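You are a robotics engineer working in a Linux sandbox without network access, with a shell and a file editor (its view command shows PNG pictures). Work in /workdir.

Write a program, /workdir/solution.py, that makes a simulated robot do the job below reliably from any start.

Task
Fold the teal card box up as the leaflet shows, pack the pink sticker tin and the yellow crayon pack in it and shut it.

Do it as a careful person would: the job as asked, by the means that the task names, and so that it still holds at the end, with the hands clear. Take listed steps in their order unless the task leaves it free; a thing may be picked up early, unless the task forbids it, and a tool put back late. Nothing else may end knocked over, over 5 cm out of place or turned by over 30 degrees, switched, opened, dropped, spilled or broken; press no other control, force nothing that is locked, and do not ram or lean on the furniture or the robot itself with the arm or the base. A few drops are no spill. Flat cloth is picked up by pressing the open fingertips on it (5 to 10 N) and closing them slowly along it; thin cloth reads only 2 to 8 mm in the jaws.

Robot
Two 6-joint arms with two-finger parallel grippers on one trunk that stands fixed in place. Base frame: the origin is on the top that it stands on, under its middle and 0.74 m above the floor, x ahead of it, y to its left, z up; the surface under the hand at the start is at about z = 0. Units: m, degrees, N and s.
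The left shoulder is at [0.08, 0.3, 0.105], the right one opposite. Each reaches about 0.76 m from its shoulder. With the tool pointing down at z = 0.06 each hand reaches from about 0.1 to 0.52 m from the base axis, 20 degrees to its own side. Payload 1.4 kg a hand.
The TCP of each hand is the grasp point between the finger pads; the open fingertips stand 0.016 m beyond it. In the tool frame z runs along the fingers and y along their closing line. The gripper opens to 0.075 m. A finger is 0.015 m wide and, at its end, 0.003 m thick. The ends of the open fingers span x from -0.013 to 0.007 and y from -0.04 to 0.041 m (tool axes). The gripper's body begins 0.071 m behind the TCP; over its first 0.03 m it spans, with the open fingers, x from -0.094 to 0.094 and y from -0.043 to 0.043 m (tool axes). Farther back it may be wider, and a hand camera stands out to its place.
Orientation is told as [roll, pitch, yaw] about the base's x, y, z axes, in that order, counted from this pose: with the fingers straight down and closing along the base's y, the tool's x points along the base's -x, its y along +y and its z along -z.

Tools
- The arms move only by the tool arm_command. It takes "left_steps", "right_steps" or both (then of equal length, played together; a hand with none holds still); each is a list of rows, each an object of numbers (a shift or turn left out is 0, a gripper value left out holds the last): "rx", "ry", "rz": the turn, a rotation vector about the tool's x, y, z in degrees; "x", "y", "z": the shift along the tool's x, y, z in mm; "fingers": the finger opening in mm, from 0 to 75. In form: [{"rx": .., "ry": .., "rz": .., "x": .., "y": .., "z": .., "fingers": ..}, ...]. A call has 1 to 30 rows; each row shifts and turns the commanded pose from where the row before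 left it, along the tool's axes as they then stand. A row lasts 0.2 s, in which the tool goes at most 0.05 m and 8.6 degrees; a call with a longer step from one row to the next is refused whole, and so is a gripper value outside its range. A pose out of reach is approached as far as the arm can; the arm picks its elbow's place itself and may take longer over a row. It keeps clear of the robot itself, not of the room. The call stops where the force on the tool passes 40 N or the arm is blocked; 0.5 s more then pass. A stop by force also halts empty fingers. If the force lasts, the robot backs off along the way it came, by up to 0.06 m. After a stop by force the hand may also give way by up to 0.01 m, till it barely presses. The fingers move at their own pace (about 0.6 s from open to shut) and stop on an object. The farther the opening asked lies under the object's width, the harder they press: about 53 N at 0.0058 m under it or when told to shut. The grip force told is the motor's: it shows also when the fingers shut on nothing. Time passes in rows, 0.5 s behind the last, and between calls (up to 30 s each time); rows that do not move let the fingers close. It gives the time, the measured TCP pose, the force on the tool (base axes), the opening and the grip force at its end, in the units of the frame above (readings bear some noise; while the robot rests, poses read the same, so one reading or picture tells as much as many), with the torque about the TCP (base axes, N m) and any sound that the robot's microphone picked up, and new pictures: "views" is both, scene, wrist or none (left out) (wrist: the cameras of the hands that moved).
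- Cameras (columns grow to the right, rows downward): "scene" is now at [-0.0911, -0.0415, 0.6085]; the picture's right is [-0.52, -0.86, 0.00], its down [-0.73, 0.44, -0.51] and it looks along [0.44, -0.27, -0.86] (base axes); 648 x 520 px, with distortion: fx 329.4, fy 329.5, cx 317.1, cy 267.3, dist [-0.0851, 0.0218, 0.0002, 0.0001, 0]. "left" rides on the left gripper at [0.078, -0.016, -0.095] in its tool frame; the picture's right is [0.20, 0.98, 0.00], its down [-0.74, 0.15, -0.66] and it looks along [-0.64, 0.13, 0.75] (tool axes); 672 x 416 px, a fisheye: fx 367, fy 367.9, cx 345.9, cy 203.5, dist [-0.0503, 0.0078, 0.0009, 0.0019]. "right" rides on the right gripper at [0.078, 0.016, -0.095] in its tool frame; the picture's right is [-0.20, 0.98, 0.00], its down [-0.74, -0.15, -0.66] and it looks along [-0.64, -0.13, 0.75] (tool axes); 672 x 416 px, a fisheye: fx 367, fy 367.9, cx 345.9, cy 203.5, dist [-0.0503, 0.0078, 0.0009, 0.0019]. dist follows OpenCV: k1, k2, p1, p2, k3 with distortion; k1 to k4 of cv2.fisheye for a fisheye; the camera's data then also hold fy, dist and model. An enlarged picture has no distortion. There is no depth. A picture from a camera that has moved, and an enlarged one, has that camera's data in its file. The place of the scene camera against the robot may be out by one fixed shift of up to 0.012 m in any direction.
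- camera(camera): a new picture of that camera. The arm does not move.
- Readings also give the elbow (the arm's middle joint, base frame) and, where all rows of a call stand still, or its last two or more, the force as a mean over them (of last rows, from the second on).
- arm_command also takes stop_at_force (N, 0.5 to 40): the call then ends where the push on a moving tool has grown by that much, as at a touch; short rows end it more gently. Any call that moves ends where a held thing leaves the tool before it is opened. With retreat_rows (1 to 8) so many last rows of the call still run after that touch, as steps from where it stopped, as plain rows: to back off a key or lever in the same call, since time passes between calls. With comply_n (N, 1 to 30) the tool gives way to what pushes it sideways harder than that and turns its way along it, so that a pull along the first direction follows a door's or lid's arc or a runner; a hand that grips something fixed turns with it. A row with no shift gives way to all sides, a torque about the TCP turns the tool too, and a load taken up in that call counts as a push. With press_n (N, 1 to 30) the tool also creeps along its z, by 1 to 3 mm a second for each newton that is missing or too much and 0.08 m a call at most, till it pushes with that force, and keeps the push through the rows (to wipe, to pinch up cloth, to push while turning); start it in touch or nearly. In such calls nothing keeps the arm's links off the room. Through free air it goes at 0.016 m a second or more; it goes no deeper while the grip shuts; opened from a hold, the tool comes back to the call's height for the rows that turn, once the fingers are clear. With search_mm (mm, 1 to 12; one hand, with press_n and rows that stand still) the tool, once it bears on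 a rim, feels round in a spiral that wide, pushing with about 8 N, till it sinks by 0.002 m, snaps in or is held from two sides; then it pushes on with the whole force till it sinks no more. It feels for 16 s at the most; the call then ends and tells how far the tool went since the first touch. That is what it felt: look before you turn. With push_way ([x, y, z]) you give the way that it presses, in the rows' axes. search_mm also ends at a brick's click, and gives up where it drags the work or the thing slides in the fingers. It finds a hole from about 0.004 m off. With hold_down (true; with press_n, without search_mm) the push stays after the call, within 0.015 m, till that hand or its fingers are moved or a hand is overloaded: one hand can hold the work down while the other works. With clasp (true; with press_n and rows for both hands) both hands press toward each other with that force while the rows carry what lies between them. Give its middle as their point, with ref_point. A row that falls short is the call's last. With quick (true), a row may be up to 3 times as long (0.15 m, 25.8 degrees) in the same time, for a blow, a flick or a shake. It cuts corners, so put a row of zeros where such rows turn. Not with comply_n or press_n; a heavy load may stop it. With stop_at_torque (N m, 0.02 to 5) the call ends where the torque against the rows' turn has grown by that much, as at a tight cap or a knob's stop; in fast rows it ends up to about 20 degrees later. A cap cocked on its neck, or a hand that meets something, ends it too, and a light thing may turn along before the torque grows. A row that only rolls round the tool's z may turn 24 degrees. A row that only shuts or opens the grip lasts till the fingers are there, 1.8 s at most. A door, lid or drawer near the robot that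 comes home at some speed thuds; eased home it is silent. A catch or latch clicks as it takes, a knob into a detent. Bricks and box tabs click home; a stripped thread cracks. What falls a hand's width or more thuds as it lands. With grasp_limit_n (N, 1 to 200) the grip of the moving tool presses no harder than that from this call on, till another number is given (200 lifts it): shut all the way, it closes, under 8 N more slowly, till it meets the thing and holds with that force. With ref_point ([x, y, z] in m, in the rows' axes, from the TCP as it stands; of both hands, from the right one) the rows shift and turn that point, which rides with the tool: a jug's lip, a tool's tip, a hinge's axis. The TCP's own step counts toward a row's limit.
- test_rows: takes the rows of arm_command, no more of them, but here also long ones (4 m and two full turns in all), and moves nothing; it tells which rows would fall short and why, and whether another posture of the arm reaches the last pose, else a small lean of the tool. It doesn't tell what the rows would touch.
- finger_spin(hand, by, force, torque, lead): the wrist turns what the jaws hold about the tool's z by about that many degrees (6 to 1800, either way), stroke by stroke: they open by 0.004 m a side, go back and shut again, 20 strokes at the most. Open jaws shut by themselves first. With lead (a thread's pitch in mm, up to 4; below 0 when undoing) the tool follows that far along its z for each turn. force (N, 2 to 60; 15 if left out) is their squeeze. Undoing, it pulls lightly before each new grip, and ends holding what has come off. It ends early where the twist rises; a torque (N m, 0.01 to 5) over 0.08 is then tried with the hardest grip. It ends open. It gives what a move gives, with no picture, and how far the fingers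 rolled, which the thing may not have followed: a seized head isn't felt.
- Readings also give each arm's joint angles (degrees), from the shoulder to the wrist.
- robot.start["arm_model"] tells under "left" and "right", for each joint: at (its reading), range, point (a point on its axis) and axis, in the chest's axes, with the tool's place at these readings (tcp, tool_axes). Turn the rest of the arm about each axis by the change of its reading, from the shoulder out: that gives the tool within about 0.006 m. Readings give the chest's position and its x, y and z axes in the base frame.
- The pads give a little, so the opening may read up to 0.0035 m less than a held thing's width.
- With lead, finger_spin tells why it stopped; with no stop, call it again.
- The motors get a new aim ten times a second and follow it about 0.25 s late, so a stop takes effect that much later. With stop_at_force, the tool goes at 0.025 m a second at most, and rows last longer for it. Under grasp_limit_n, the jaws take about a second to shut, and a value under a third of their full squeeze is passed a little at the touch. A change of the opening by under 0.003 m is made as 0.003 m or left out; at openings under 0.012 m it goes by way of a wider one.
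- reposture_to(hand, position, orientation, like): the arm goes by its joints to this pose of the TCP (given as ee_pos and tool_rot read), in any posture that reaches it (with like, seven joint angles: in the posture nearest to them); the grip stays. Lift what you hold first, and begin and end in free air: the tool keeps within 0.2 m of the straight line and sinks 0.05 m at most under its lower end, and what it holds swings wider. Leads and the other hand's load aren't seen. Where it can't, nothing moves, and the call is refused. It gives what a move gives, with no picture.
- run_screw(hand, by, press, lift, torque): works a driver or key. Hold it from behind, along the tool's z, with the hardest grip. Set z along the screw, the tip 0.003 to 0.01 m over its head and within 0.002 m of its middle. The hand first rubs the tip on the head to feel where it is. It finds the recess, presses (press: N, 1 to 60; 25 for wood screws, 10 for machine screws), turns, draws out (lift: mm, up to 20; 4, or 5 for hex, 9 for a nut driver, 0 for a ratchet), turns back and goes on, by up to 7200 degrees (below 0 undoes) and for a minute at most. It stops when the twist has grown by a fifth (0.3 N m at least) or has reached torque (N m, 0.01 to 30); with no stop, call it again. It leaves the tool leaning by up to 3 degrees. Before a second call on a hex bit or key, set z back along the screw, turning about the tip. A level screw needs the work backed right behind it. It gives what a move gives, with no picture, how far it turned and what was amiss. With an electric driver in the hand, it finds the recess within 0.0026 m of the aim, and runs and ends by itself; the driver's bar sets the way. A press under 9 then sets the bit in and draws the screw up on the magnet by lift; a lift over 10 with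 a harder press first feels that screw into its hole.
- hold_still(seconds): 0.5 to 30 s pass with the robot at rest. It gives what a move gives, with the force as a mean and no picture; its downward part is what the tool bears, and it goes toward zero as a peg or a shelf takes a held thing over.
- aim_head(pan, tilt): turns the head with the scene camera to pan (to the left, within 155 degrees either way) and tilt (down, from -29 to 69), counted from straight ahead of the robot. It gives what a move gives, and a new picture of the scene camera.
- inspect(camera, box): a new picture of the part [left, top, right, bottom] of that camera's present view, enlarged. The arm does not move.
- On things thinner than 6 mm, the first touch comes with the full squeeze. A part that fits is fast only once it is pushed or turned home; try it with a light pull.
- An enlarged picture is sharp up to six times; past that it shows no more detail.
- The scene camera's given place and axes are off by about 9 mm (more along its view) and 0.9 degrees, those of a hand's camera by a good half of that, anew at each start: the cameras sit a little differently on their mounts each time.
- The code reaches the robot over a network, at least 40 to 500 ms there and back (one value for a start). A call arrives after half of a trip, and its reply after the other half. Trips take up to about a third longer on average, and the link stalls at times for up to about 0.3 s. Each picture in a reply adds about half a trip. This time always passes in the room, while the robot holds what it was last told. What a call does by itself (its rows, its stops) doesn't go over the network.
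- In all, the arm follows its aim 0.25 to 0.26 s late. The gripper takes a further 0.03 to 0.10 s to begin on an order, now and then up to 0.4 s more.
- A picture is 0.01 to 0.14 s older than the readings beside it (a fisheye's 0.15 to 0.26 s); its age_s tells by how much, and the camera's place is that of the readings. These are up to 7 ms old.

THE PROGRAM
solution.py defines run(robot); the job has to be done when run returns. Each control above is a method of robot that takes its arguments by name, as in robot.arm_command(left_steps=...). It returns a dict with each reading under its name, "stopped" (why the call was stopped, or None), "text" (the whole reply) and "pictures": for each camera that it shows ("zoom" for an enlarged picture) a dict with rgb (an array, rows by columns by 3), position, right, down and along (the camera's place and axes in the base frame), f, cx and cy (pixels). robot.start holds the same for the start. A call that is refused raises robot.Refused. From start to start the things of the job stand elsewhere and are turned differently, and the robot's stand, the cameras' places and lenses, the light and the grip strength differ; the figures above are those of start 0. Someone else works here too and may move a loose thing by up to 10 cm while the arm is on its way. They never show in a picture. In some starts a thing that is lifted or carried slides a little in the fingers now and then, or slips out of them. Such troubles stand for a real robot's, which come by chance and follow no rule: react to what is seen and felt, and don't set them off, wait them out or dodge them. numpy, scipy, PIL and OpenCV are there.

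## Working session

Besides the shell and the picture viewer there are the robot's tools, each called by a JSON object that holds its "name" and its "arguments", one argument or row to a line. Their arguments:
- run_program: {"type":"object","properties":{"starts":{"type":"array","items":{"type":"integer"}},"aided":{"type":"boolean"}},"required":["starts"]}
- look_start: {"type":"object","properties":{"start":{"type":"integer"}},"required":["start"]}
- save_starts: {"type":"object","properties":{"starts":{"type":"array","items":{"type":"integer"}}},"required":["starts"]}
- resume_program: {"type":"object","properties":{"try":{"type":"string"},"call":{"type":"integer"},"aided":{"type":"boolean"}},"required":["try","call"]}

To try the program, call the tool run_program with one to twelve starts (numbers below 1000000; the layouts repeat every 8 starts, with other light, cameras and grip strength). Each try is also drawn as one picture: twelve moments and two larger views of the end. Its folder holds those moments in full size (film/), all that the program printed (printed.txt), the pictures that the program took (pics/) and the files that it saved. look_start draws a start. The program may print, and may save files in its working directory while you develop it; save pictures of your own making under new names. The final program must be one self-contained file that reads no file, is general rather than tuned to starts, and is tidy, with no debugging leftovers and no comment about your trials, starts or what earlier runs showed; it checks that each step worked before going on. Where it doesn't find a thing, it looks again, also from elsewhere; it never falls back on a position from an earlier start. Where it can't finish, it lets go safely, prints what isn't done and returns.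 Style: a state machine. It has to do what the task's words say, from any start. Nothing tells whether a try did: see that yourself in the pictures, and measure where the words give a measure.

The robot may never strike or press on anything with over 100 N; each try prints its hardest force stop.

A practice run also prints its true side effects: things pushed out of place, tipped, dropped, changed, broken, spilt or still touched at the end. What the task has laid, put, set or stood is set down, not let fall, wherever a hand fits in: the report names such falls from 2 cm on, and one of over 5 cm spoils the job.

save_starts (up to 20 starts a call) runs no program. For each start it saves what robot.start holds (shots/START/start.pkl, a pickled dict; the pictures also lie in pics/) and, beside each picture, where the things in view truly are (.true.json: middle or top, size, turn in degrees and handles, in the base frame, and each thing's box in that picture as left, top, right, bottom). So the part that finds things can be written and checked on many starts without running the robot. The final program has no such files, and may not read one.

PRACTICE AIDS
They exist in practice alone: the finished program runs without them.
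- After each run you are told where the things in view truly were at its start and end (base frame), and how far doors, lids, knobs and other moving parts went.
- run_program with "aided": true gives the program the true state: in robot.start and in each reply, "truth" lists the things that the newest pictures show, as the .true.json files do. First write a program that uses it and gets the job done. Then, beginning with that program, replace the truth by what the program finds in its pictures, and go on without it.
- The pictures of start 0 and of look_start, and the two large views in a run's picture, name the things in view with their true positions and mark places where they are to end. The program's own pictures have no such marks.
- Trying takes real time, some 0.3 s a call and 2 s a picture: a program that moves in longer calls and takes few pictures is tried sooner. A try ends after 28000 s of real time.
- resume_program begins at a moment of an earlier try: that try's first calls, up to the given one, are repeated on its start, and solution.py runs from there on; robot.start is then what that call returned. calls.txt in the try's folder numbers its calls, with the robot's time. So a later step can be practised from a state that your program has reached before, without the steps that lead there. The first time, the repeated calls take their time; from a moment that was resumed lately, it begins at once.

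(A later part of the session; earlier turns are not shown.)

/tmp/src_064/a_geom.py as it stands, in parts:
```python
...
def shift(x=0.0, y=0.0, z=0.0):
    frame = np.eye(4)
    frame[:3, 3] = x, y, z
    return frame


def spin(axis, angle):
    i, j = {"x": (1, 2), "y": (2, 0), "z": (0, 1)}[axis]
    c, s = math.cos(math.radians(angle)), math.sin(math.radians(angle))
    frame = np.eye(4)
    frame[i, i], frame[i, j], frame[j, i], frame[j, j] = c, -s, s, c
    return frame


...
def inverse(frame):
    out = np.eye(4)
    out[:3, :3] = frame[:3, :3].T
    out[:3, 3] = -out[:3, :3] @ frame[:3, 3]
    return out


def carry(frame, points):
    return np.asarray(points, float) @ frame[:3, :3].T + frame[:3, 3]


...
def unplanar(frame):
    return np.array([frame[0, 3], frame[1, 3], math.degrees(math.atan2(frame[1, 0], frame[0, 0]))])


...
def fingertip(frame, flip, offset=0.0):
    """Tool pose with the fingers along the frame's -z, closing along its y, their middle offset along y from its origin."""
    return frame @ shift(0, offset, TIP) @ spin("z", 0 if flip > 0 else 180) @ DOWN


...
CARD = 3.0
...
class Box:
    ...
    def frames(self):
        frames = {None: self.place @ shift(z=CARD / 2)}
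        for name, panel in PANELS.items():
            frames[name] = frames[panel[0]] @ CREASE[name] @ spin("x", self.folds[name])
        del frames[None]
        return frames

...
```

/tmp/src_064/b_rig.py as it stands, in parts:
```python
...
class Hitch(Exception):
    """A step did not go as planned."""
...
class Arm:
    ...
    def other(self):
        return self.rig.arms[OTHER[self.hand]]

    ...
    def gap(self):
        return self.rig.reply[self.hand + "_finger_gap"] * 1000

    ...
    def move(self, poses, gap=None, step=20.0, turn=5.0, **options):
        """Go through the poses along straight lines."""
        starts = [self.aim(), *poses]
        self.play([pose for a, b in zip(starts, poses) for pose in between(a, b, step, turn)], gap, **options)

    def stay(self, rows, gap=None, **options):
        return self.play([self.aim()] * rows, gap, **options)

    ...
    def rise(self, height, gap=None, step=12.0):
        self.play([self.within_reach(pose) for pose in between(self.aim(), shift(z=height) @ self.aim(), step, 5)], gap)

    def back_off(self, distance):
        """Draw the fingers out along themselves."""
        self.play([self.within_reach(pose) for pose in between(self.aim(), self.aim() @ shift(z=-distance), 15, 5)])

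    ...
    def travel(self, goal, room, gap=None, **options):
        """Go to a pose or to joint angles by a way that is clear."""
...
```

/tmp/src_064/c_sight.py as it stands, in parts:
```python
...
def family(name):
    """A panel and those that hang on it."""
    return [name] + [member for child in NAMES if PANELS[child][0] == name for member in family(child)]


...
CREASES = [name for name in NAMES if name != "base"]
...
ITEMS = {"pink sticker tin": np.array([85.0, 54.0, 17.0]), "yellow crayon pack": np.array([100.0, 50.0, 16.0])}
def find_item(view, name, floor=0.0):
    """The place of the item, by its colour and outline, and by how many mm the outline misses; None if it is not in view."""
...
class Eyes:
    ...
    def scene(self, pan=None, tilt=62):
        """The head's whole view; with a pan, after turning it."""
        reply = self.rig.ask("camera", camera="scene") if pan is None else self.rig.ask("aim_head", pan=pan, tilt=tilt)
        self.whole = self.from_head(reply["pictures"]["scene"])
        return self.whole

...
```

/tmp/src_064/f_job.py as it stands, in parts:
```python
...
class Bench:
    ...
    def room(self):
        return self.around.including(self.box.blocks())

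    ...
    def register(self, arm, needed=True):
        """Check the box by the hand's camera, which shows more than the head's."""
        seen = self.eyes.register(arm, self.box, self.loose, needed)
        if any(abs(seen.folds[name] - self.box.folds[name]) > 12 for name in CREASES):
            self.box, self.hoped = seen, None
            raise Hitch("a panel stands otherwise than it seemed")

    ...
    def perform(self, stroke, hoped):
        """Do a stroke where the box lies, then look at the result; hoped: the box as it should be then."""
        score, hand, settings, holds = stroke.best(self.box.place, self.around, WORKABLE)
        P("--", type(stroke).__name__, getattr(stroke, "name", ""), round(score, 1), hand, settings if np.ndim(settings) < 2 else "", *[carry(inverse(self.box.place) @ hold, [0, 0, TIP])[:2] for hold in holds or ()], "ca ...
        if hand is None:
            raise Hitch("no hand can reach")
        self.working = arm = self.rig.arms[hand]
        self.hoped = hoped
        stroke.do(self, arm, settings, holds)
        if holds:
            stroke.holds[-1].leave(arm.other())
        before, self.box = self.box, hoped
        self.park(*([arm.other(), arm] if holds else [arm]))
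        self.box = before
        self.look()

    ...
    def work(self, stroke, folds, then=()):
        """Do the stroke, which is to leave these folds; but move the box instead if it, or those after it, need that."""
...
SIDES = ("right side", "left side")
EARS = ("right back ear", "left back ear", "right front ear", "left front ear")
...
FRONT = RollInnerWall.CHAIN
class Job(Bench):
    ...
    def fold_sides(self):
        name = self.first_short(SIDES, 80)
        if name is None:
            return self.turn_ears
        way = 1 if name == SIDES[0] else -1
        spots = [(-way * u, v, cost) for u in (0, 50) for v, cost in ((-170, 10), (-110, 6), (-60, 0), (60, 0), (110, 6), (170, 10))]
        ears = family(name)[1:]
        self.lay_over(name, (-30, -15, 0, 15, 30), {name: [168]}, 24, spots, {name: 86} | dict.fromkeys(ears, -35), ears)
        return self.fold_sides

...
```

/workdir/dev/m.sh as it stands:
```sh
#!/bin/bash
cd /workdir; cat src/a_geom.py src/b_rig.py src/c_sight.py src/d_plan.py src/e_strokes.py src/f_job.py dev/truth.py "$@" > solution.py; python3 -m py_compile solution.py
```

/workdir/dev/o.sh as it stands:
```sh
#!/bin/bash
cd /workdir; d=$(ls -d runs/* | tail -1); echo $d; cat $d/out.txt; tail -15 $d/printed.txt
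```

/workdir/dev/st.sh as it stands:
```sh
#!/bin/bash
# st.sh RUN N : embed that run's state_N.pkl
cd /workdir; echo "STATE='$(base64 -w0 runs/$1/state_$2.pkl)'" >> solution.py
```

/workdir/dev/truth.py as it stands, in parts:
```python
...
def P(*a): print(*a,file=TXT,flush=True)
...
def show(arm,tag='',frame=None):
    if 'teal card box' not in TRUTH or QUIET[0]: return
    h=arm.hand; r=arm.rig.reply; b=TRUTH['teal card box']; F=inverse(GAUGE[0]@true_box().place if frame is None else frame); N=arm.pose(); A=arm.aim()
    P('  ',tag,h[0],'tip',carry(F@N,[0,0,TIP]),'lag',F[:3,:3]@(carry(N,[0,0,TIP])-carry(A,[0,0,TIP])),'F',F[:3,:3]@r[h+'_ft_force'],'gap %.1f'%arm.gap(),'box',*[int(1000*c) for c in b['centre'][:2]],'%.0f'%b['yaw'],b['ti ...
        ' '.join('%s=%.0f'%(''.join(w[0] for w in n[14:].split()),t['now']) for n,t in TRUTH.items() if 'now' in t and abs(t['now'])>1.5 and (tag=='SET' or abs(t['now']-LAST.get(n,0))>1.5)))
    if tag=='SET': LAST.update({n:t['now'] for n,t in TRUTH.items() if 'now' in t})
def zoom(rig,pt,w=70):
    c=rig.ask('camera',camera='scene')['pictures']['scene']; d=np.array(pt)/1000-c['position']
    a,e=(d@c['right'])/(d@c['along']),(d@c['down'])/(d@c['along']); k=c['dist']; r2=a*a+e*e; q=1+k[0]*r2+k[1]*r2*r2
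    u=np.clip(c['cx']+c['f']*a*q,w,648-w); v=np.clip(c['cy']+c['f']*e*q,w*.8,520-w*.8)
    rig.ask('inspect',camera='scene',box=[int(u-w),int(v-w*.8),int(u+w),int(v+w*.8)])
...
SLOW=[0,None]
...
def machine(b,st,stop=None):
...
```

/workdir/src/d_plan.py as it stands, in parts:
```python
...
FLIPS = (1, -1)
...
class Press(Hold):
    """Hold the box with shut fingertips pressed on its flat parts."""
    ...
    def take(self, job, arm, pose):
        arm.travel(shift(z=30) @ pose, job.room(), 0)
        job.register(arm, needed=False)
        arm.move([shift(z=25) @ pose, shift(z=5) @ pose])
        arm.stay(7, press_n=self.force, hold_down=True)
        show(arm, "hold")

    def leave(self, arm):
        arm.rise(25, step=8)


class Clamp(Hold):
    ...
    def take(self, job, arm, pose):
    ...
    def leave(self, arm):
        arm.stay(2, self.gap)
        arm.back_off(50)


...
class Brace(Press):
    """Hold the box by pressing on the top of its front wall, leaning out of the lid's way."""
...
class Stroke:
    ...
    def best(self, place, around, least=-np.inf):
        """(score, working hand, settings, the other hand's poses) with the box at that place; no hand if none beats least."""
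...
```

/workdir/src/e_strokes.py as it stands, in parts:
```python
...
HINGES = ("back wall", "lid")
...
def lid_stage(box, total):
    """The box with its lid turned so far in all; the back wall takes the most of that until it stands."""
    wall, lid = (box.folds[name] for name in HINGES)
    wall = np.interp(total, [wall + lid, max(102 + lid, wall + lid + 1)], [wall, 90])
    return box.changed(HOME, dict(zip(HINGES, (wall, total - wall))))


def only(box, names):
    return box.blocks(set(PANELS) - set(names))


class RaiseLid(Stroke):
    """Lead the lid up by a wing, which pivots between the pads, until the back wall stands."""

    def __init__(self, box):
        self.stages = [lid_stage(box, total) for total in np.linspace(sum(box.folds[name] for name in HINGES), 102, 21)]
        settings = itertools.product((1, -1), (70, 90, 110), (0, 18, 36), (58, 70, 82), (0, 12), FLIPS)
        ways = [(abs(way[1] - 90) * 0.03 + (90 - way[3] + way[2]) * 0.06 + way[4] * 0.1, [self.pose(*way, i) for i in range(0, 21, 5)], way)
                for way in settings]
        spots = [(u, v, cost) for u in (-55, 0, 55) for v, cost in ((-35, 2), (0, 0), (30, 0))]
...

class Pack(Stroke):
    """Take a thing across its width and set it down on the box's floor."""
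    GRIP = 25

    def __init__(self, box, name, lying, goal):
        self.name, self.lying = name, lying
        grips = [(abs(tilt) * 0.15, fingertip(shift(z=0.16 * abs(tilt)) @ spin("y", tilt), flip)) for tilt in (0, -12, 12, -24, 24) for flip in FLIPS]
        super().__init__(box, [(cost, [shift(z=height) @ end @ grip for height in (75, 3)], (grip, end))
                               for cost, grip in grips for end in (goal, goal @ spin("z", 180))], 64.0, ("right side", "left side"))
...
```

View /tmp/m0.png

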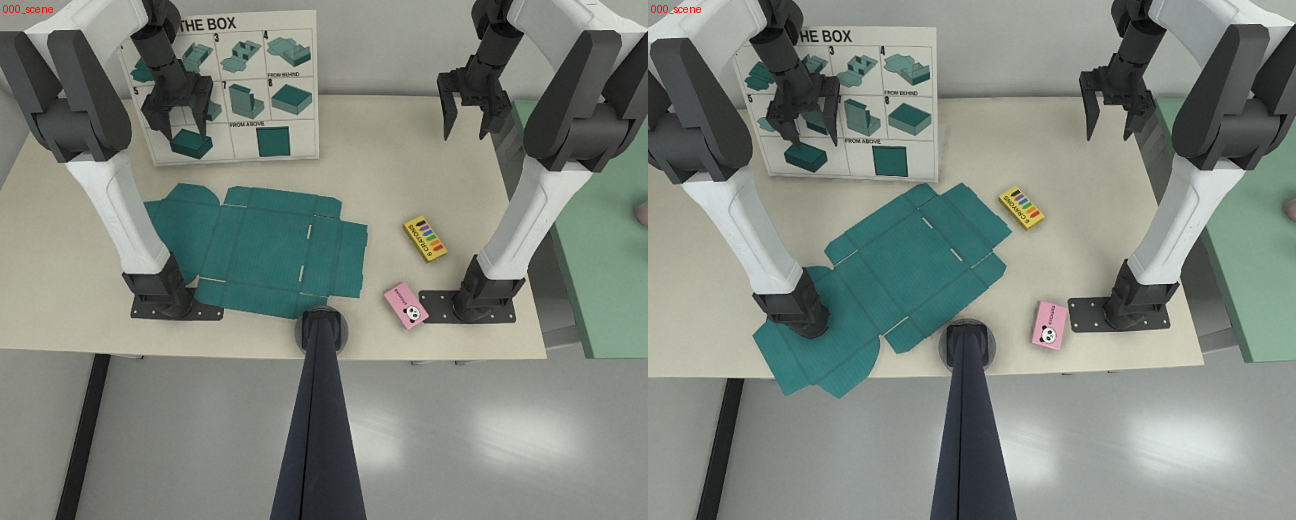

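```bash
cd /workdir; python3 - <<'E'
p='src/e_strokes.py'; s=open(p).read()
a=s.index('class RaiseLid'); b=s.index('class Pack')
s=s[:a]+'''class LiftLid(Stroke):
    """Lead the lid up by a wing, which pivots between the pads, until a hand has room behind it."""
    FAR = 72.0

    def __init__(self, box):
        self.stages = [lid_stage(box, total) for total in np.linspace(sum(box.folds[name] for name in HINGES), self.FAR, 21)]
        ways = [(abs(way[1] - 85) * 0.03 + (40 - way[2]) * 0.08 + way[3] * 0.2, [self.pose(*way, i) for i in range(0, 21, 5)], way)
                for way in itertools.product((1, -1), (70, 85, 105), (0, 10, 20, 30, 40), (0, 8, 16), FLIPS)]
        spots = [(u, v, cost) for u in (-55, 0, 55) for v, cost in ((-35, 2), (0, 0), (30, 0))]
        super().__init__(box, ways, 10.0, family("back wall"), [Press(spots)], self.stages[-1].folds,
                         [only(stage, (*HINGES, "lid flap")) for stage in self.stages[::5]])

    def pose(self, side, along, lean, out, flip, i):
        """The hand comes to lean toward the front as the lid rises, and may lean out from the lid."""
        pivot = carry(self.stages[i].frames()["lid"], [side * 88.5, along, 36])
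        return fingertip(shift(*pivot) @ spin("x", lean * i / 20) @ spin("y", side * out * i / 20) @ shift(z=-10) @ spin("z", 90), flip)

    def do(self, job, arm, settings, holds):
        path = [job.box.place @ self.pose(*settings, i) for i in range(21)]
        arm.travel(path[0] @ shift(z=-45), job.room(), 36)
        self.holds[0].take(job, arm.other(), holds[0])
        job.register(arm)
        arm.move([path[0] @ shift(z=-40), path[0]])
        arm.stay(6, 0, grasp_limit_n=12)
        show(arm, "gripped")
        if arm.gap() > 8:
            raise Hitch("the wing is not between the pads")
        arm.move(path[1:])
        show(arm, "up")
        arm.move(path[-2:8:-1])
        show(arm, "back")
        arm.stay(2, 30, grasp_limit_n=200)
        arm.back_off(45)


class PushLid(Stroke):
    """Push the lid from behind until it has turned so far in all, while the other hand holds the box."""

    def __init__(self, box, far):
        self.totals = np.linspace(sum(box.folds[name] for name in HINGES), far, 21)
        self.stages = [lid_stage(box, total) for total in self.totals]
        ways = [(abs(way[0]) * 0.01 + abs(way[1] - 100) * 0.05 + abs(way[4]) * 0.06, [self.pose(*way, i, 3) for i in range(0, 21, 4)], way)
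                for way in itertools.product((-60, 0, 60), (90, 115, 138), (45, 60, 75, 88), (10, 28), (-45, -25, 0, 25, 45), FLIPS)]
        super().__init__(box, ways, 0.0, family("back wall"), [Brace()], lid_stage(box, min(far, 142)).folds,
                         [only(stage, family("back wall")) for stage in self.stages[::4]])

    def pose(self, x, along, first, last, tilt, flip, i, off=0.0):
        tip = carry(self.stages[i].frames()["lid"], [x, along, -CARD / 2 - 3 - off])
        return fingertip(shift(*tip) @ spin("x", -np.interp(self.totals[i], [70, 154], [first, last])) @ spin("y", tilt), flip)

    def push(self, job, arm, settings, holds):
        arm.travel(job.box.place @ self.pose(*settings, 0, 22), job.room(), 0)
        self.holds[0].take(job, arm.other(), holds[0])
        arm.move([job.box.place @ self.pose(*settings, i) for i in range(21)])
        show(arm, "pushed")

    def do(self, job, arm, settings, holds):
        self.push(job, arm, settings, holds)
        arm.move([job.box.place @ self.pose(*settings, i, off) for i, off in zip(range(18, 4, -2), (2, 4, 6, 10, 14, 18, 22))])


'''+s[b:]
open(p,'w').write(s)
p='src/f_job.py'; s=open(p).read()
s=s.replace('''        if name is None:
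            return None
        way = {"right lid wing"''','''        if name is None:
            return self.raise_back_wall
        way = {"right lid wing"''')
s+='''
    def raise_back_wall(self):
        if self.box.folds["back wall"] > 37:
            return self.pack
        if self.box.folds["back wall"] < 16:
            self.work(LiftLid(self.box), {"back wall": 28, "lid": 0})
        else:
            self.work(PushLid(self.box, 108), {"back wall": 42, "lid": 4})
        return self.raise_back_wall

    def pack(self):
        for name, x in zip(ITEMS, (-34, 35)):
            view = self.eyes.scene()
            seen = find_item(view, name)
            P(name, seen and (unplanar(seen[0]), seen[1]), TRUTH[name]["centre"], TRUTH[name]["yaw"])
            self.items[name] = seen[0]
            if np.abs(carry(inverse(self.box.place), seen[0][:3, 3])[:2]).max() > 80:
                self.work(Pack(self.box, name, seen[0], shift(x, 3, CARD) @ spin("z", 90)), {})
                return self.pack
            del self.items[name]
        return None
'''
s=s.replace('''settings if np.ndim(settings) < 2 else ""''','''settings if np.ndim(settings[0] if settings is not None else 0) < 1 else ""''')
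open(p,'w').write(s)
E
cat > /tmp/x.py <<'E'
def main(b):
    b.loose=[n for n in CREASES if n not in FRONT+SIDES+EARS[2:]]
    del b.items['pink sticker tin']
    SLOW[0]=4
    machine(b,b.raise_back_wall,'pack')
    SLOW[0]=0
    machine(b,b.pack)
    s=PushLid(b.box,154); score,hand,settings,holds=s.best(b.box.place,b.around); P(score,hand,settings)
    arm=b.rig.arms[hand]; SLOW[0]=2
    s.push(b,arm,settings,holds); SLOW[0]=0
    zoom(b.rig,b.box.place[:3,3],110)
    s.holds[0].leave(arm.other()); show(arm,'SET')
    for f in (4,8,12,18):
        arm.stay(8,press_n=f); show(arm,'press%d'%f)
    zoom(b.rig,b.box.place[:3,3],110)
    arm.rise(50); show(arm,'SET')
E
dev/m.sh /tmp/x.py; dev/st.sh 062_start6 633
```

```text
(no output)
```

{"name": "resume_program", "arguments": {
  "try": "062_start6",
  "call": 633,
  "aided": true
}}

```text
start 6: the program ran to its end; ended at 1708 s after 161 calls; force stops 0; side effects: mail box roll is still touched; mail box lid is still touched; picture: runs/065_start6/film.png
truly, at the start (base frame, m): teal card box middle [0.214, -0.122, 0.002], turned 1.0 degrees; pink sticker tin middle [0.169, -0.439, 0.009], turned 30.0 degrees; teal card box inside top [0.214, -0.12, 0.003], turned 1.0 degrees; yellow crayon pack middle [0.328, -0.404, 0.008], turned 32.0 degrees; teal card box right lid wing middle [0.321, 0.099, 0.002], turned to 0.0 degrees (shut 90.0, open 0.0); teal card box lid flap middle [0.211, 0.196, 0.002], turned to 0.0 degrees (shut 90.0, open 0.0); teal card box lid middle [0.212, 0.095, 0.002], turned to 0.0 degrees (shut 90.0, open 0.0); teal card box right back ear middle [0.334, -0.013, 0.002], turned to 0.0 degrees (shut 90.0, open 0.0); card box leaflet middle [0.515, -0.027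, 0.133], turned -98.0 degrees; teal card box left lid wing middle [0.102, 0.097, 0.002], turned to 0.0 degrees (shut 90.0, open 0.0); teal card box back wall middle [0.213, -0.011, 0.002], turned to -0.0 degrees (shut 90.0, open 0.0); teal card box inner wall middle [0.216, -0.297, 0.002], turned to -0.0 degrees (shut 90.0, open 0.0); teal card box wall top middle [0.216, -0.265, 0.002], turned to -0.0 degrees (shut 90.0, open 0.0); teal card box left front ear middle [0.095, -0.231, 0.002], turned to -0.0 degrees (shut 90.0, open 0.0); teal card box right side middle [0.335, -0.12, 0.002], turned to -0.0 degrees (shut 90.0, open 0.0); teal card box front wall middle [0.215, -0.232, 0.002], turned to -0.0 degrees (shut 90.0, open 0.0)
truly, at the end (base frame, m): teal card box middle [0.287, 0.063, 0.002], turned -30.0 degrees; pink sticker tin middle [0.169, -0.439, 0.009], turned 30.0 degrees; yellow crayon pack middle [0.328, -0.404, 0.008], turned 32.0 degrees; teal card box wall top middle [0.247, -0.005, 0.06], turned to 80.5 degrees (shut 90.0, open 0.0); teal card box front wall middle [0.246, -0.007, 0.031], turned to 89.6 degrees (shut 90.0, open 0.0); teal card box inner wall middle [0.249, -0.001, 0.032], turned to 98.7 degrees (shut 90.0, open 0.0); teal card box lid flap middle [0.262, 0.02, 0.135], turned to 86.5 degrees (shut 90.0, open 0.0); teal card box lid middle [0.3, 0.086, 0.106], turned to 57.6 degrees (shut 90.0, open 0.0); teal card box left front ear middle [0.193, 0.027, 0.031], turned to 89.6 degrees (shut 90.0, open 0.0); teal card box left lid wing middle [0.215, 0.116, 0.091], turned to 87.8 degrees (shut 90.0, open 0.0); teal card box right lid wing middle [0.368, 0.028, 0.091], turned to 87.5 degrees (shut 90.0, open 0.0); teal card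 box left side middle [0.207, 0.109, 0.031], turned to 88.8 degrees (shut 90.0, open 0.0); teal card box right side middle [0.366, 0.018, 0.031], turned to 88.8 degrees (shut 90.0, open 0.0); teal card box back wall middle [0.329, 0.137, 0.031], turned to 84.6 degrees (shut 90.0, open 0.0); teal card box left back ear middle [0.271, 0.163, 0.031], turned to 89.2 degrees (shut 90.0, open 0.0); teal card box right back ear middle [0.38, 0.1, 0.031], turned to 89.2 degrees (shut 90.0, open 0.0)
truly, parts that move: teal card box right lid wing turns from 90 (shut) to 0 (open) degrees: 0 at the start, 0 to 172 on the way, 87.5 at the end; teal card box lid flap turns from 90 (shut) to 0 (open) degrees: 0 at the start, -0.6 to 172 on the way, 86.5 at the end; teal card box lid turns from 90 (shut) to 0 (open) degrees: 0 at the start, -4.1 to 72.5 on the way, 57.6 at the end; teal card box right back ear turns from 90 (shut) to 0 (open) degrees: 0 at the start, 0 to 89.2 on the way, 89.2 at the end; teal card box left lid wing turns from 90 (shut) to 0 (open) degrees: 0 at the start, 0 to 172 on the way, 87.8 at the end; teal card box back wall turns from 90 (shut) to 0 (open) degrees: -0 at the start, -0.1 to 90.4 on the way, 84.6 at the end; teal card box inner wall turns from 90 (shut) to 0 (open) degrees: -0 at the start, -0 to 100.8 on the way, 98.7 at the end; teal card box wall top turns from 90 (shut) to 0 (open) degrees: -0 at the start, -0 to 89.4 on the way, 80.5 at the end
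```

```bash
cd /workdir; dev/o.sh | cut -c1-200
```

```text
runs/065_start6
    at [260.   5. -21.] err [-7.9  4.   1.4]  | ls=89 rbe=78 lfe=90 lbe=81 fw=90 wt=89 iw=90 rlw=86 llw=91 lf=93 | STATE 634
-- LiftLid  14.4 left (-1, 70, 20, 8, -1) [-0. -0.] call 634
   hold r tip [-2.9  0.   3.4] lag [-2.9  0.  -0.1] F [ 3.9 -3.6 18.2] gap 0.0 box 260 5 -21 0 rs=91
     .0 l tip [-88.5 209.7  27.8] lag [-0.  -0.1  0.3] F [ 0.1 -0.5  1.1] gap 2.7 box 260 5 -21 0 rs=91
     .4 l tip [-88.5 209.7  27.8] lag [-0.  -0.1  0.3] F [ 1.1 -0.3  1.2] gap 2.7 box 260 5 -21 0 rs=91
   gripped l tip [-88.5 209.7  27.8] lag [-0.  -0.1  0.3] F [ 1.1 -0.3  1.2] gap 2.7 box 260 5 -21 0 rs=91
     .0 l tip [-87.1 200.2  56.1] lag [-0.5  1.5 -0.5] F [ 0.2  1.6 -3.9] gap 2.7 box 260 5 -21 0 llw=89 l=-3 bw=15 rs=89
     .4 l tip [-88.6 180.8  79.4] lag [-2.1  0.5 -2.4] F [-2.3  1.7 -7.9] gap 2.7 box 260 5 -21 0 llw=88 l=8 bw=22 wt=84 rbe=79 iw=96 rs=88
     .8 l tip [-88.3 158.   99.9] lag [-3.2  2.  -2. ] F [-0.7  2.  -3.4] gap 2.7 box 259 6 -21 0 llw=87 l=5 lbe=84 bw=38 wt=79 rbe=84 iw=101 rs=88
     .12 l tip [-89.4 133.5 115.9] lag [-4.3  5.1  0.4] F [-0.4  4.  -3.4] gap 2.7 box 259 6 -21 0 llw=86 l=-4 lbe=87 bw=56 wt=79 rbe=87 iw=101 rs=88
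     .16 l tip [-89.6 107.  123.2] lag [-4.6  8.5  1.2] F [-3.1  4.4 -3.1] gap 2.7 box 259 6 -21 0 llw=84 l=-4 lbe=88 bw=68 wt=79 rbe=88 iw=101 rs=88
   up l tip [-89.6 107.  123.2] lag [-4.6  8.5  1.2] F [-3.1  4.4 -3.1] gap 2.7 box 259 6 -21 0 llw=84 l=-4 lbe=88 bw=68 wt=79 rbe=88 iw=101 rs=88
     .0 l tip [-89.  130.1 114. ] lag [-3.9  1.8 -1.5] F [ 0.1 -2.   0.2] gap 2.7 box 259 6 -21 0 llw=85 l=7 lbe=86 bw=51 wt=79 rbe=86 iw=101 rs=88
     .4 l tip [-88.9 154.5  99.9] lag [-3.7 -1.5 -2. ] F [ 1.  -2.3  2.3] gap 2.7 box 259 6 -21 0 llw=87 l=11 lbe=84 bw=36 wt=79 rbe=84 iw=101 rs=88
     .8 l tip [-88.6 172.   86.9] lag [-3.4 -2.2 -0.5] F [-0.8 -0.9  1.5] gap 2.7 box 259 6 -21 0 llw=88 l=10 bw=27 wt=79 rbe=82 iw=101 rs=88
   back l tip [-88.6 172.   86.9] lag [-3.4 -2.2 -0.5] F [-0.8 -0.9  1.5] gap 2.7 box 259 6 -21 0 llw=88 l=10 bw=27 wt=79 rbe=82 iw=101 rs=88
   look 419 0.95 at [259.   6. -21.] err [-7.7  4.8  1.3] wt+11 iw-11 | rs=88 wt=79 iw=101 bw=18 llw=88 | STATE 662
-- PushLid  8.6 left (0, 138, 60, 10, -25, 1) [ -0. -79.] call 662
   hold r tip [ -2.2 -81.2  59. ] lag [-1.9 15.5  0.7] F [ 0.6 -5.2 14.4] gap 0.0 box 264 23 -20 0 
     .0 l tip [  6.2 243.9  79.7] lag [ 0.2  2.1 -2.6] F [ 0.9  2.1 -2. ] gap 0.0 box 264 24 -20 0 l=12 bw=21
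     .4 l tip [  6.8 211.4 127.2] lag [ 0.7  4.2 -5.3] F [-0.   2.  -2.3] gap 0.0 box 264 26 -20 1 l=28 bw=24 rbe=80
     .8 l tip [  9.9 162.2 167. ] lag [ 1.5  2.4 -3.5] F [1.5 2.6 0.8] gap 0.0 box 264 27 -19 0 l=34 bw=42 rbe=85
     .12 l tip [  8.1 104.9 191.9] lag [ 1.6  0.7 -0.7] F [1.3 2.9 0.1] gap 0.0 box 264 27 -19 0 l=35 bw=59 rbe=87
     .16 l tip [  3.6  45.9 195.2] lag [ 0.1  1.7 -1.6] F [-0.7  1.2 -1.1] gap 0.0 box 265 27 -19 0 l=40 bw=73 rbe=88
     .20 l tip [  3.7  21.4 191.2] lag [ 0.7  0.9 -1.1] F [-0.8  1.4 -0.6] gap 0.0 box 265 28 -19 0 l=40 bw=79 rbe=89
   pushed l tip [  3.7  21.4 191.2] lag [ 0.7  0.9 -1.1] F [-0.8  1.4 -0.6] gap 0.0 box 265 28 -19 0 l=40 bw=79 rbe=89
     .0 l tip [  6.2  78.4 196.8] lag [ 1.2  1.1 -0.2] F [-0.4  0.7  2. ] gap 0.0 box 265 28 -19 0 l=37 bw=66 rbe=88
     .4 l tip [  6.7 142.8 180.5] lag [-0.5  1.7  0.1] F [-1.1 -1.8 -1.4] gap 0.0 box 265 28 -19 0 l=29 bw=52 rbe=86
     .8 l tip [  8.4 198.3 141.4] lag [-0.8  0.7 -1.1] F [-0.7 -2.1 -1.5] gap 0.0 box 265 28 -19 0 l=22 bw=37 rbe=84
     .12 l tip [ 10.1 221.1 116.3] lag [ 0.2  1.  -0.3] F [ 0.8 -0.8 -0.2] gap 0.0 box 265 28 -19 0 l=19 bw=29 rbe=83
   look 525 0.95 at [264.  27. -19.] err [-8.9  4.3  0.9] wt+12 iw-11 rlw+3 | rbe=82 bw=26 l=19 | STATE 684
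-- PushLid  18.0 left (0, 90, 75, 10, -25, 1) [  0. -79.] call 684
   hold r tip [ -0.4 -78.7  60.3] lag [-0.4 17.8  0.7] F [ 0.3 -4.6 14.3] gap 0.0 box 268 44 -18 0 
     .0 l tip [  5.  173.4  98.5] lag [-0.   1.6 -1.2] F [-1.   0.1 -0.3] gap 0.0 box 268 45 -18 0 l=26 bw=34 rbe=84
     .4 l tip [  4.3 149.7 118.1] lag [ 0.3  1.3 -1.1] F [ 0.5 -0.  -1.2] gap 0.0 box 269 46 -18 0 l=26 bw=47 rbe=86
     .8 l tip [  5.8 123.8 133.2] lag [ 1.9  2.1 -0.5] F [ 0.6  2.6 -1.1] gap 0.0 box 269 47 -18 0 l=27 bw=59 rbe=87
     .12 l tip [  5.7  95.2 141.3] lag [ 2.3  1.5 -1.5] F [ 1.2  1.7 -0.6] gap 0.0 box 269 47 -18 0 l=30 bw=68 rbe=88
     .16 l tip [  5.9  66.  145.1] lag [ 2.7  2.3 -0.9] F [1.6 3.  0.2] gap 0.0 box 269 48 -18 0 l=34 bw=78 rbe=89
     .20 l tip [  5.1  51.6 145.1] lag [ 2.2  2.5 -0.2] F [ 1.3  1.8 -1.7] gap 0.0 box 269 48 -18 0 l=35 lbe=89 bw=82 rbe=89
   pushed l tip [  5.1  51.6 145.1] lag [ 2.2  2.5 -0.2] F [ 1.3  1.8 -1.7] gap 0.0 box 269 48 -18 0 l=35 lbe=89 bw=82 rbe=89
     .0 l tip [  4.1 117.2 136.8] lag [-0.   0.2 -1.1] F [-2.  -1.8 -0.4] gap 0.0 box 269 48 -18 0 l=30 lbe=87 bw=60 rbe=89
     .4 l tip [  4.5 168.7 109.5] lag [-0.5  2.4 -0.3] F [-0.8 -2.1  0.6] gap 0.0 box 269 48 -18 0 l=22 lbe=87 bw=41 rbe=85
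   look 520 0.95 at [265.  36. -18.] err [-8.7  4.1  0.9] wt+11 iw-10 rlw+3 | bw=33 | STATE 704
-- PushLid  18.0 left (0, 90, 75, 10, -25, 1) [  0. -79.] call 704
   hold r tip [ -1.3 -78.   60.3] lag [-1.  18.5  0.6] F [ 0.2 -5.3 15.7] gap 0.0 box 269 53 -17 0 
     .0 l tip [  2.5 158.9 111.4] lag [-1.4  0.5 -0.4] F [ 1.4  2.9 -1. ] gap 0.0 box 270 55 -17 0 l=21 bw=45 rbe=86
     .4 l tip [  3.5 138.7 125.4] lag [-0.1  1.5 -1.4] F [0.  2.4 0.1] gap 0.0 box 270 55 -17 0 l=23 bw=54 rbe=87
     .8 l tip [  4.3 114.1 137.4] lag [ 0.9  1.4 -0.4] F [1.8 2.7 0.4] gap 0.0 box 270 56 -17 0 l=27 bw=63 rbe=87
     .12 l tip [  4.1  89.3 144.2] lag [ 0.8  2.5 -0.1] F [1.8 2.3 0.4] gap 0.0 box 270 57 -17 0 l=30 bw=71 rbe=88
     .16 l tip [  3.2  62.6 146. ] lag [ 0.4  1.6 -0.2] F [-0.9  1.  -1.3] gap 0.0 box 270 57 -17 0 l=33 lbe=89 bw=79 rbe=88
     .20 l tip [  3.2  50.1 145. ] lag [ 0.6  2.  -0.5] F [ 1.2  1.8 -0.4] gap 0.0 box 270 57 -17 0 l=34 lbe=89 bw=84 rbe=88
   pushed l tip [  3.2  50.1 145. ] lag [ 0.6  2.  -0.5] F [ 1.2  1.8 -0.4] gap 0.0 box 270 57 -17 0 l=34 lbe=89 bw=84 rbe=88
     .0 l tip [  3.9 109.5 140.1] lag [ 0.3  0.2 -0.8] F [1.7 1.3 0.8] gap 0.0 box 270 57 -17 0 l=30 lbe=89 bw=63 rbe=87
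     .4 l tip [  4.1 155.1 117.7] lag [-0.4 -0.8 -1.5] F [-1.7 -3.   0.1] gap 0.0 box 270 57 -17 0 l=24 lbe=89 bw=46 rbe=86
   look 518 0.95 at [267.  46. -17.] err [-9.5  4.1  1. ] wt+11 iw-10 rlw+3 |  | STATE 722
-- PushLid  17.4 left (60, 90, 75, 28, -25, 1) [ -0. -79.] call 722
   hold r tip [ -1.7 -78.6  60.5] lag [-0.9 16.9  0.6] F [ 0.9 -4.8 16.4] gap 0.0 box 271 62 -16 0 bw=33
     .0 l tip [ 64.6 156.5 113.2] lag [ 0.5  1.9 -2. ] F [-1.4 -1.3 -0.2] gap 0.0 box 271 64 -16 0 bw=47 rbe=86
     .4 l tip [ 65.2 134.1 128.1] lag [ 1.2  1.2 -0.9] F [ 1.6  1.3 -0.2] gap 0.0 box 271 65 -16 0 l=23 bw=56 rbe=87
     .8 l tip [ 65.7 111.2 137.8] lag [ 2.   1.1 -1. ] F [ 0.6  1.5 -0.8] gap 0.0 box 271 65 -16 0 l=26 bw=65 rbe=88
     .12 l tip [ 64.6  88.4 144.1] lag [ 1.4  2.4 -0.5] F [0.1 2.7 1. ] gap 0.0 box 271 65 -16 0 l=29 bw=72 rbe=88
     .16 l tip [ 63.5  62.5 146.5] lag [0.5 2.1 0.2] F [-2.7  0.1 -1.6] gap 0.0 box 271 66 -16 0 l=32 bw=80 rbe=89
     .20 l tip [ 63.7  49.4 144.9] lag [ 0.8  1.3 -0.6] F [2.  2.1 0.3] gap 0.0 box 271 66 -16 0 l=33 bw=84 rbe=89
   pushed l tip [ 63.7  49.4 144.9] lag [ 0.8  1.3 -0.6] F [2.  2.1 0.3] gap 0.0 box 271 66 -16 0 l=33 bw=84 rbe=89
     .0 l tip [ 64.2 108.8 140.5] lag [ 0.3  1.6 -1.3] F [-2.6 -3.   0.2] gap 0.0 box 271 66 -16 0 l=30 bw=63 rbe=88
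     .4 l tip [ 64.4 153.9 120.8] lag [-0.3  1.2 -1.1] F [-1.  -3.1 -0.8] gap 0.0 box 271 66 -16 0 l=23 bw=48 rbe=86
   look 563 0.95 at [267.  45. -23.] err [-8.5  4.   1.6] wt+11 iw-10 rlw+3 |  | STATE 740
-- PushLid  17.4 left (60, 90, 75, 10, -25, 1) [ -0. -79.] call 740
   hold r tip [ -1.8 -77.1  60.7] lag [-1.2 19.9  0.7] F [ 0.2 -5.8 15.7] gap 0.0 box 273 62 -22 0 
     .0 l tip [ 63.6 153.6 114.6] lag [-0.1  0.5 -0.3] F [ 1.   1.7 -0.9] gap 0.0 box 274 64 -22 0 l=20 bw=48 rbe=86
     .4 l tip [ 64.5 130.8 128.3] lag [ 0.5  0.4 -0.4] F [1.5 3.7 0.2] gap 0.0 box 274 66 -22 0 l=24 bw=57 rbe=87
     .8 l tip [ 64.7 107.1 139.5] lag [1.2 1.7 0.8] F [2.3 3.  1.3] gap 0.0 box 275 68 -22 0 l=26 bw=66 rbe=88
     .12 l tip [ 64.6  82.2 143.7] lag [ 1.5  1.  -0.9] F [2.5 1.7 1. ] gap 0.0 box 275 68 -22 0 l=29 bw=74 rbe=88
     .16 l tip [ 63.6  58.6 145.9] lag [ 1.   2.  -0.4] F [2.1 2.9 0. ] gap 0.0 box 275 68 -22 0 l=32 bw=81 rbe=89
     .20 l tip [ 63.4  46.2 144.8] lag [ 1.   2.  -0.8] F [ 0.5  1.9 -0.1] gap 0.0 box 275 68 -22 0 l=33 bw=85 rbe=89
   pushed l tip [ 63.4  46.2 144.8] lag [ 1.   2.  -0.8] F [ 0.5  1.9 -0.1] gap 0.0 box 275 68 -22 0 l=33 bw=85 rbe=89
     .0 l tip [ 63.6 104.  141.2] lag [-0.2  1.5 -0.5] F [-2.8 -2.2 -1.1] gap 0.0 box 275 69 -22 0 l=30 bw=65 rbe=88
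     .4 l tip [ 64.2 147.9 123.5] lag [-0.5 -0.2  1.9] F [-1.1 -2.8  0. ] gap 0.0 box 275 69 -22 0 l=24 bw=50 rbe=86
   look 565 0.95 at [276.  54. -28.] err [-9.3  4.9  0.8] wt+10 iw-9 |  | STATE 758
pink sticker tin (array([ 177.9, -409.6,  125.1]), np.float64(27.678718508336296)) [0.169, -0.439, 0.009] 30.0
MOVE None -60.9
-- Pack pink sticker tin -12.0 None None call 759
HITCH pack no hand can reach
   look 566 0.95 at [276.  54. -28.] err [-9.2  4.9  0.8] wt+10 iw-9 |  | STATE 760
pink sticker tin (array([ 177.9, -409.6,  125.2]), np.float64(27.683413921677964)) [0.169, -0.439, 0.009] 30.0
MOVE None -61.8
-- Pack pink sticker tin -12.0 None None call 761
HITCH pack no hand can reach
   look 566 0.95 at [276.  54. -28.] err [-9.2  4.9  0.8] wt+10 iw-9 |  | STATE 762
pink sticker tin (array([ 178. , -409.6,  125.1]), np.float64(27.66087380669762)) [0.169, -0.439, 0.009] 30.0
MOVE None -60.8
-- Pack pink sticker tin -12.0 None None call 763
HITCH pack no hand can reach
   look 566 0.95 at [276.  54. -28.] err [-9.2  4.9  0.8] wt+10 iw-9 |  | STATE 764
pink sticker tin (array([ 178. , -409.6,  125.1]), np.float64(27.66087380669762)) [0.169, -0.439, 0.009] 30.0
MOVE None -60.8
-- Pack pink sticker tin -12.0 None None call 765
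HITCH pack no hand can reach
   look 567 0.95 at [276.  54. -28.] err [-9.2  4.9  0.8] wt+10 iw-9 |  | STATE 766
pink sticker tin (array([ 177.9, -409.6,  125.1]), np.float64(27.678718508336296)) [0.169, -0.439, 0.009] 30.0
MOVE None -60.9
-- Pack pink sticker tin -12.0 None None call 767
HITCH pack no hand can reach
   look 567 0.95 at [276.  54. -28.] err [-9.2  4.9  0.8] wt+10 iw-9 |  | STATE 768
16.35119508640483 left (0, 90, 60, 10, -25, 1)
   hold r tip [  1.6 -77.6  61. ] lag [ 2.5 22.1  1. ] F [ 0.5 -3.5 10.3] gap 0.0 box 288 71 -29 0 
     .0 l tip [ -8.1 153.7 110.7] lag [-2.   0.2 -0.2] F [0.8 0.6 0.3] gap 0.0 box 291 75 -29 0 bw=47
     .2 l tip [ -6.9 135.4 123.4] lag [-1.2  0.1 -1. ] F [2.3 3.7 0. ] gap 0.0 box 291 75 -29 0 l=23 lbe=87 bw=55
     .4 l tip [ -6.4 114.6 135.3] lag [-0.2 -0.1  0.5] F [-0.5 -0.3 -0.6] gap 0.0 box 292 75 -29 0 l=25 lbe=88 bw=63
     .6 l tip [ -5.8  95.2 142.6] lag [0.1 2.  0.6] F [ 0.2  2.  -0.4] gap 0.0 box 292 75 -29 0 l=27 lbe=88 bw=70
     .8 l tip [ -4.9  71.3 146.2] lag [0.6 0.3 0.6] F [1.1 3.  0.9] gap 0.0 box 292 75 -29 0 l=30 lbe=89 bw=78
     .10 l tip [ -4.8  50.1 145.7] lag [ 0.3  1.6 -0.1] F [2.2 1.9 1.4] gap 0.0 box 292 75 -29 0 l=32 lbe=89 bw=84
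     .12 l tip [ -4.2  28.6 142.6] lag [0.5 2.1 0.2] F [1.6 1.4 0.9] gap 0.0 box 292 75 -29 0 l=35 lbe=90 bw=90
     .14 l tip [ -3.8  10.5 136.2] lag [0.6 3.3 0.4] F [2.3 1.6 1.8] gap 0.0 box 292 75 -29 0 l=45 lbe=90 bw=90
     .16 l tip [ -4.   -2.5 127.1] lag [0.2 2.3 0.4] F [1.  1.3 1.9] gap 0.0 box 292 75 -29 0 l=53 lbe=90 bw=90
     .18 l tip [ -3.8 -12.1 116. ] lag [0.2 3.  0.3] F [-1.2  1.5 -0.9] gap 0.0 box 292 75 -29 0 l=61 lbe=90 bw=90
     .20 l tip [ -3.9 -19.4 105. ] lag [-0.   4.1  1.8] F [-2.9  3.7  4.7] gap 0.0 box 292 75 -29 0 l=68 lbe=90 bw=90
   pushed l tip [ -3.9 -19.4 105. ] lag [-0.   4.1  1.8] F [-2.9  3.7  4.7] gap 0.0 box 292 75 -29 0 l=68 lbe=90 bw=90
   SET l tip [ -3.8 -11.3 105.3] lag [0.8 0.2 2.1] F [-0.5  0.4  2.4] gap 0.0 box 287 64 -30 0 lf=92 llw=88 l=66 rlw=88 lbe=90 bw=90 wt=80 fw=90 rbe=84 iw=99 lfe=90 ls=89 rs=89
   press4 l tip [ -3.3 -11.3 102.5] lag [ 1.3  0.1 -0.1] F [-0.9  0.8  8.1] gap 0.0 box 287 64 -30 0 
   press8 l tip [ -3.2 -11.6 102.2] lag [ 1.5 -0.1 -0.1] F [-2.9  2.3  8.6] gap 0.0 box 287 64 -30 0 l=68
   press12 l tip [ -3.5 -11.6 101.4] lag [ 1.2 -0.2 -0.1] F [-3.2  2.8 13.6] gap 0.0 box 287 64 -30 0 l=68
   press18 l tip [-3.6 -9.3 98.4] lag [ 1.1  2.2 -0.1] F [-5.   4.9 18.9] gap 0.0 box 287 64 -30 0 lf=86 l=72 bw=86
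   SET l tip [ -4.1  -9.4 141. ] lag [ 1.1  1.2 -7.5] F [-2.3  1.4 -1.6] gap 0.0 box 287 63 -30 0 lf=86 llw=88 l=58 rlw=88 lbe=89 bw=85 wt=80 fw=90 rbe=84 iw=99 lfe=90 ls=89 rs=89
```

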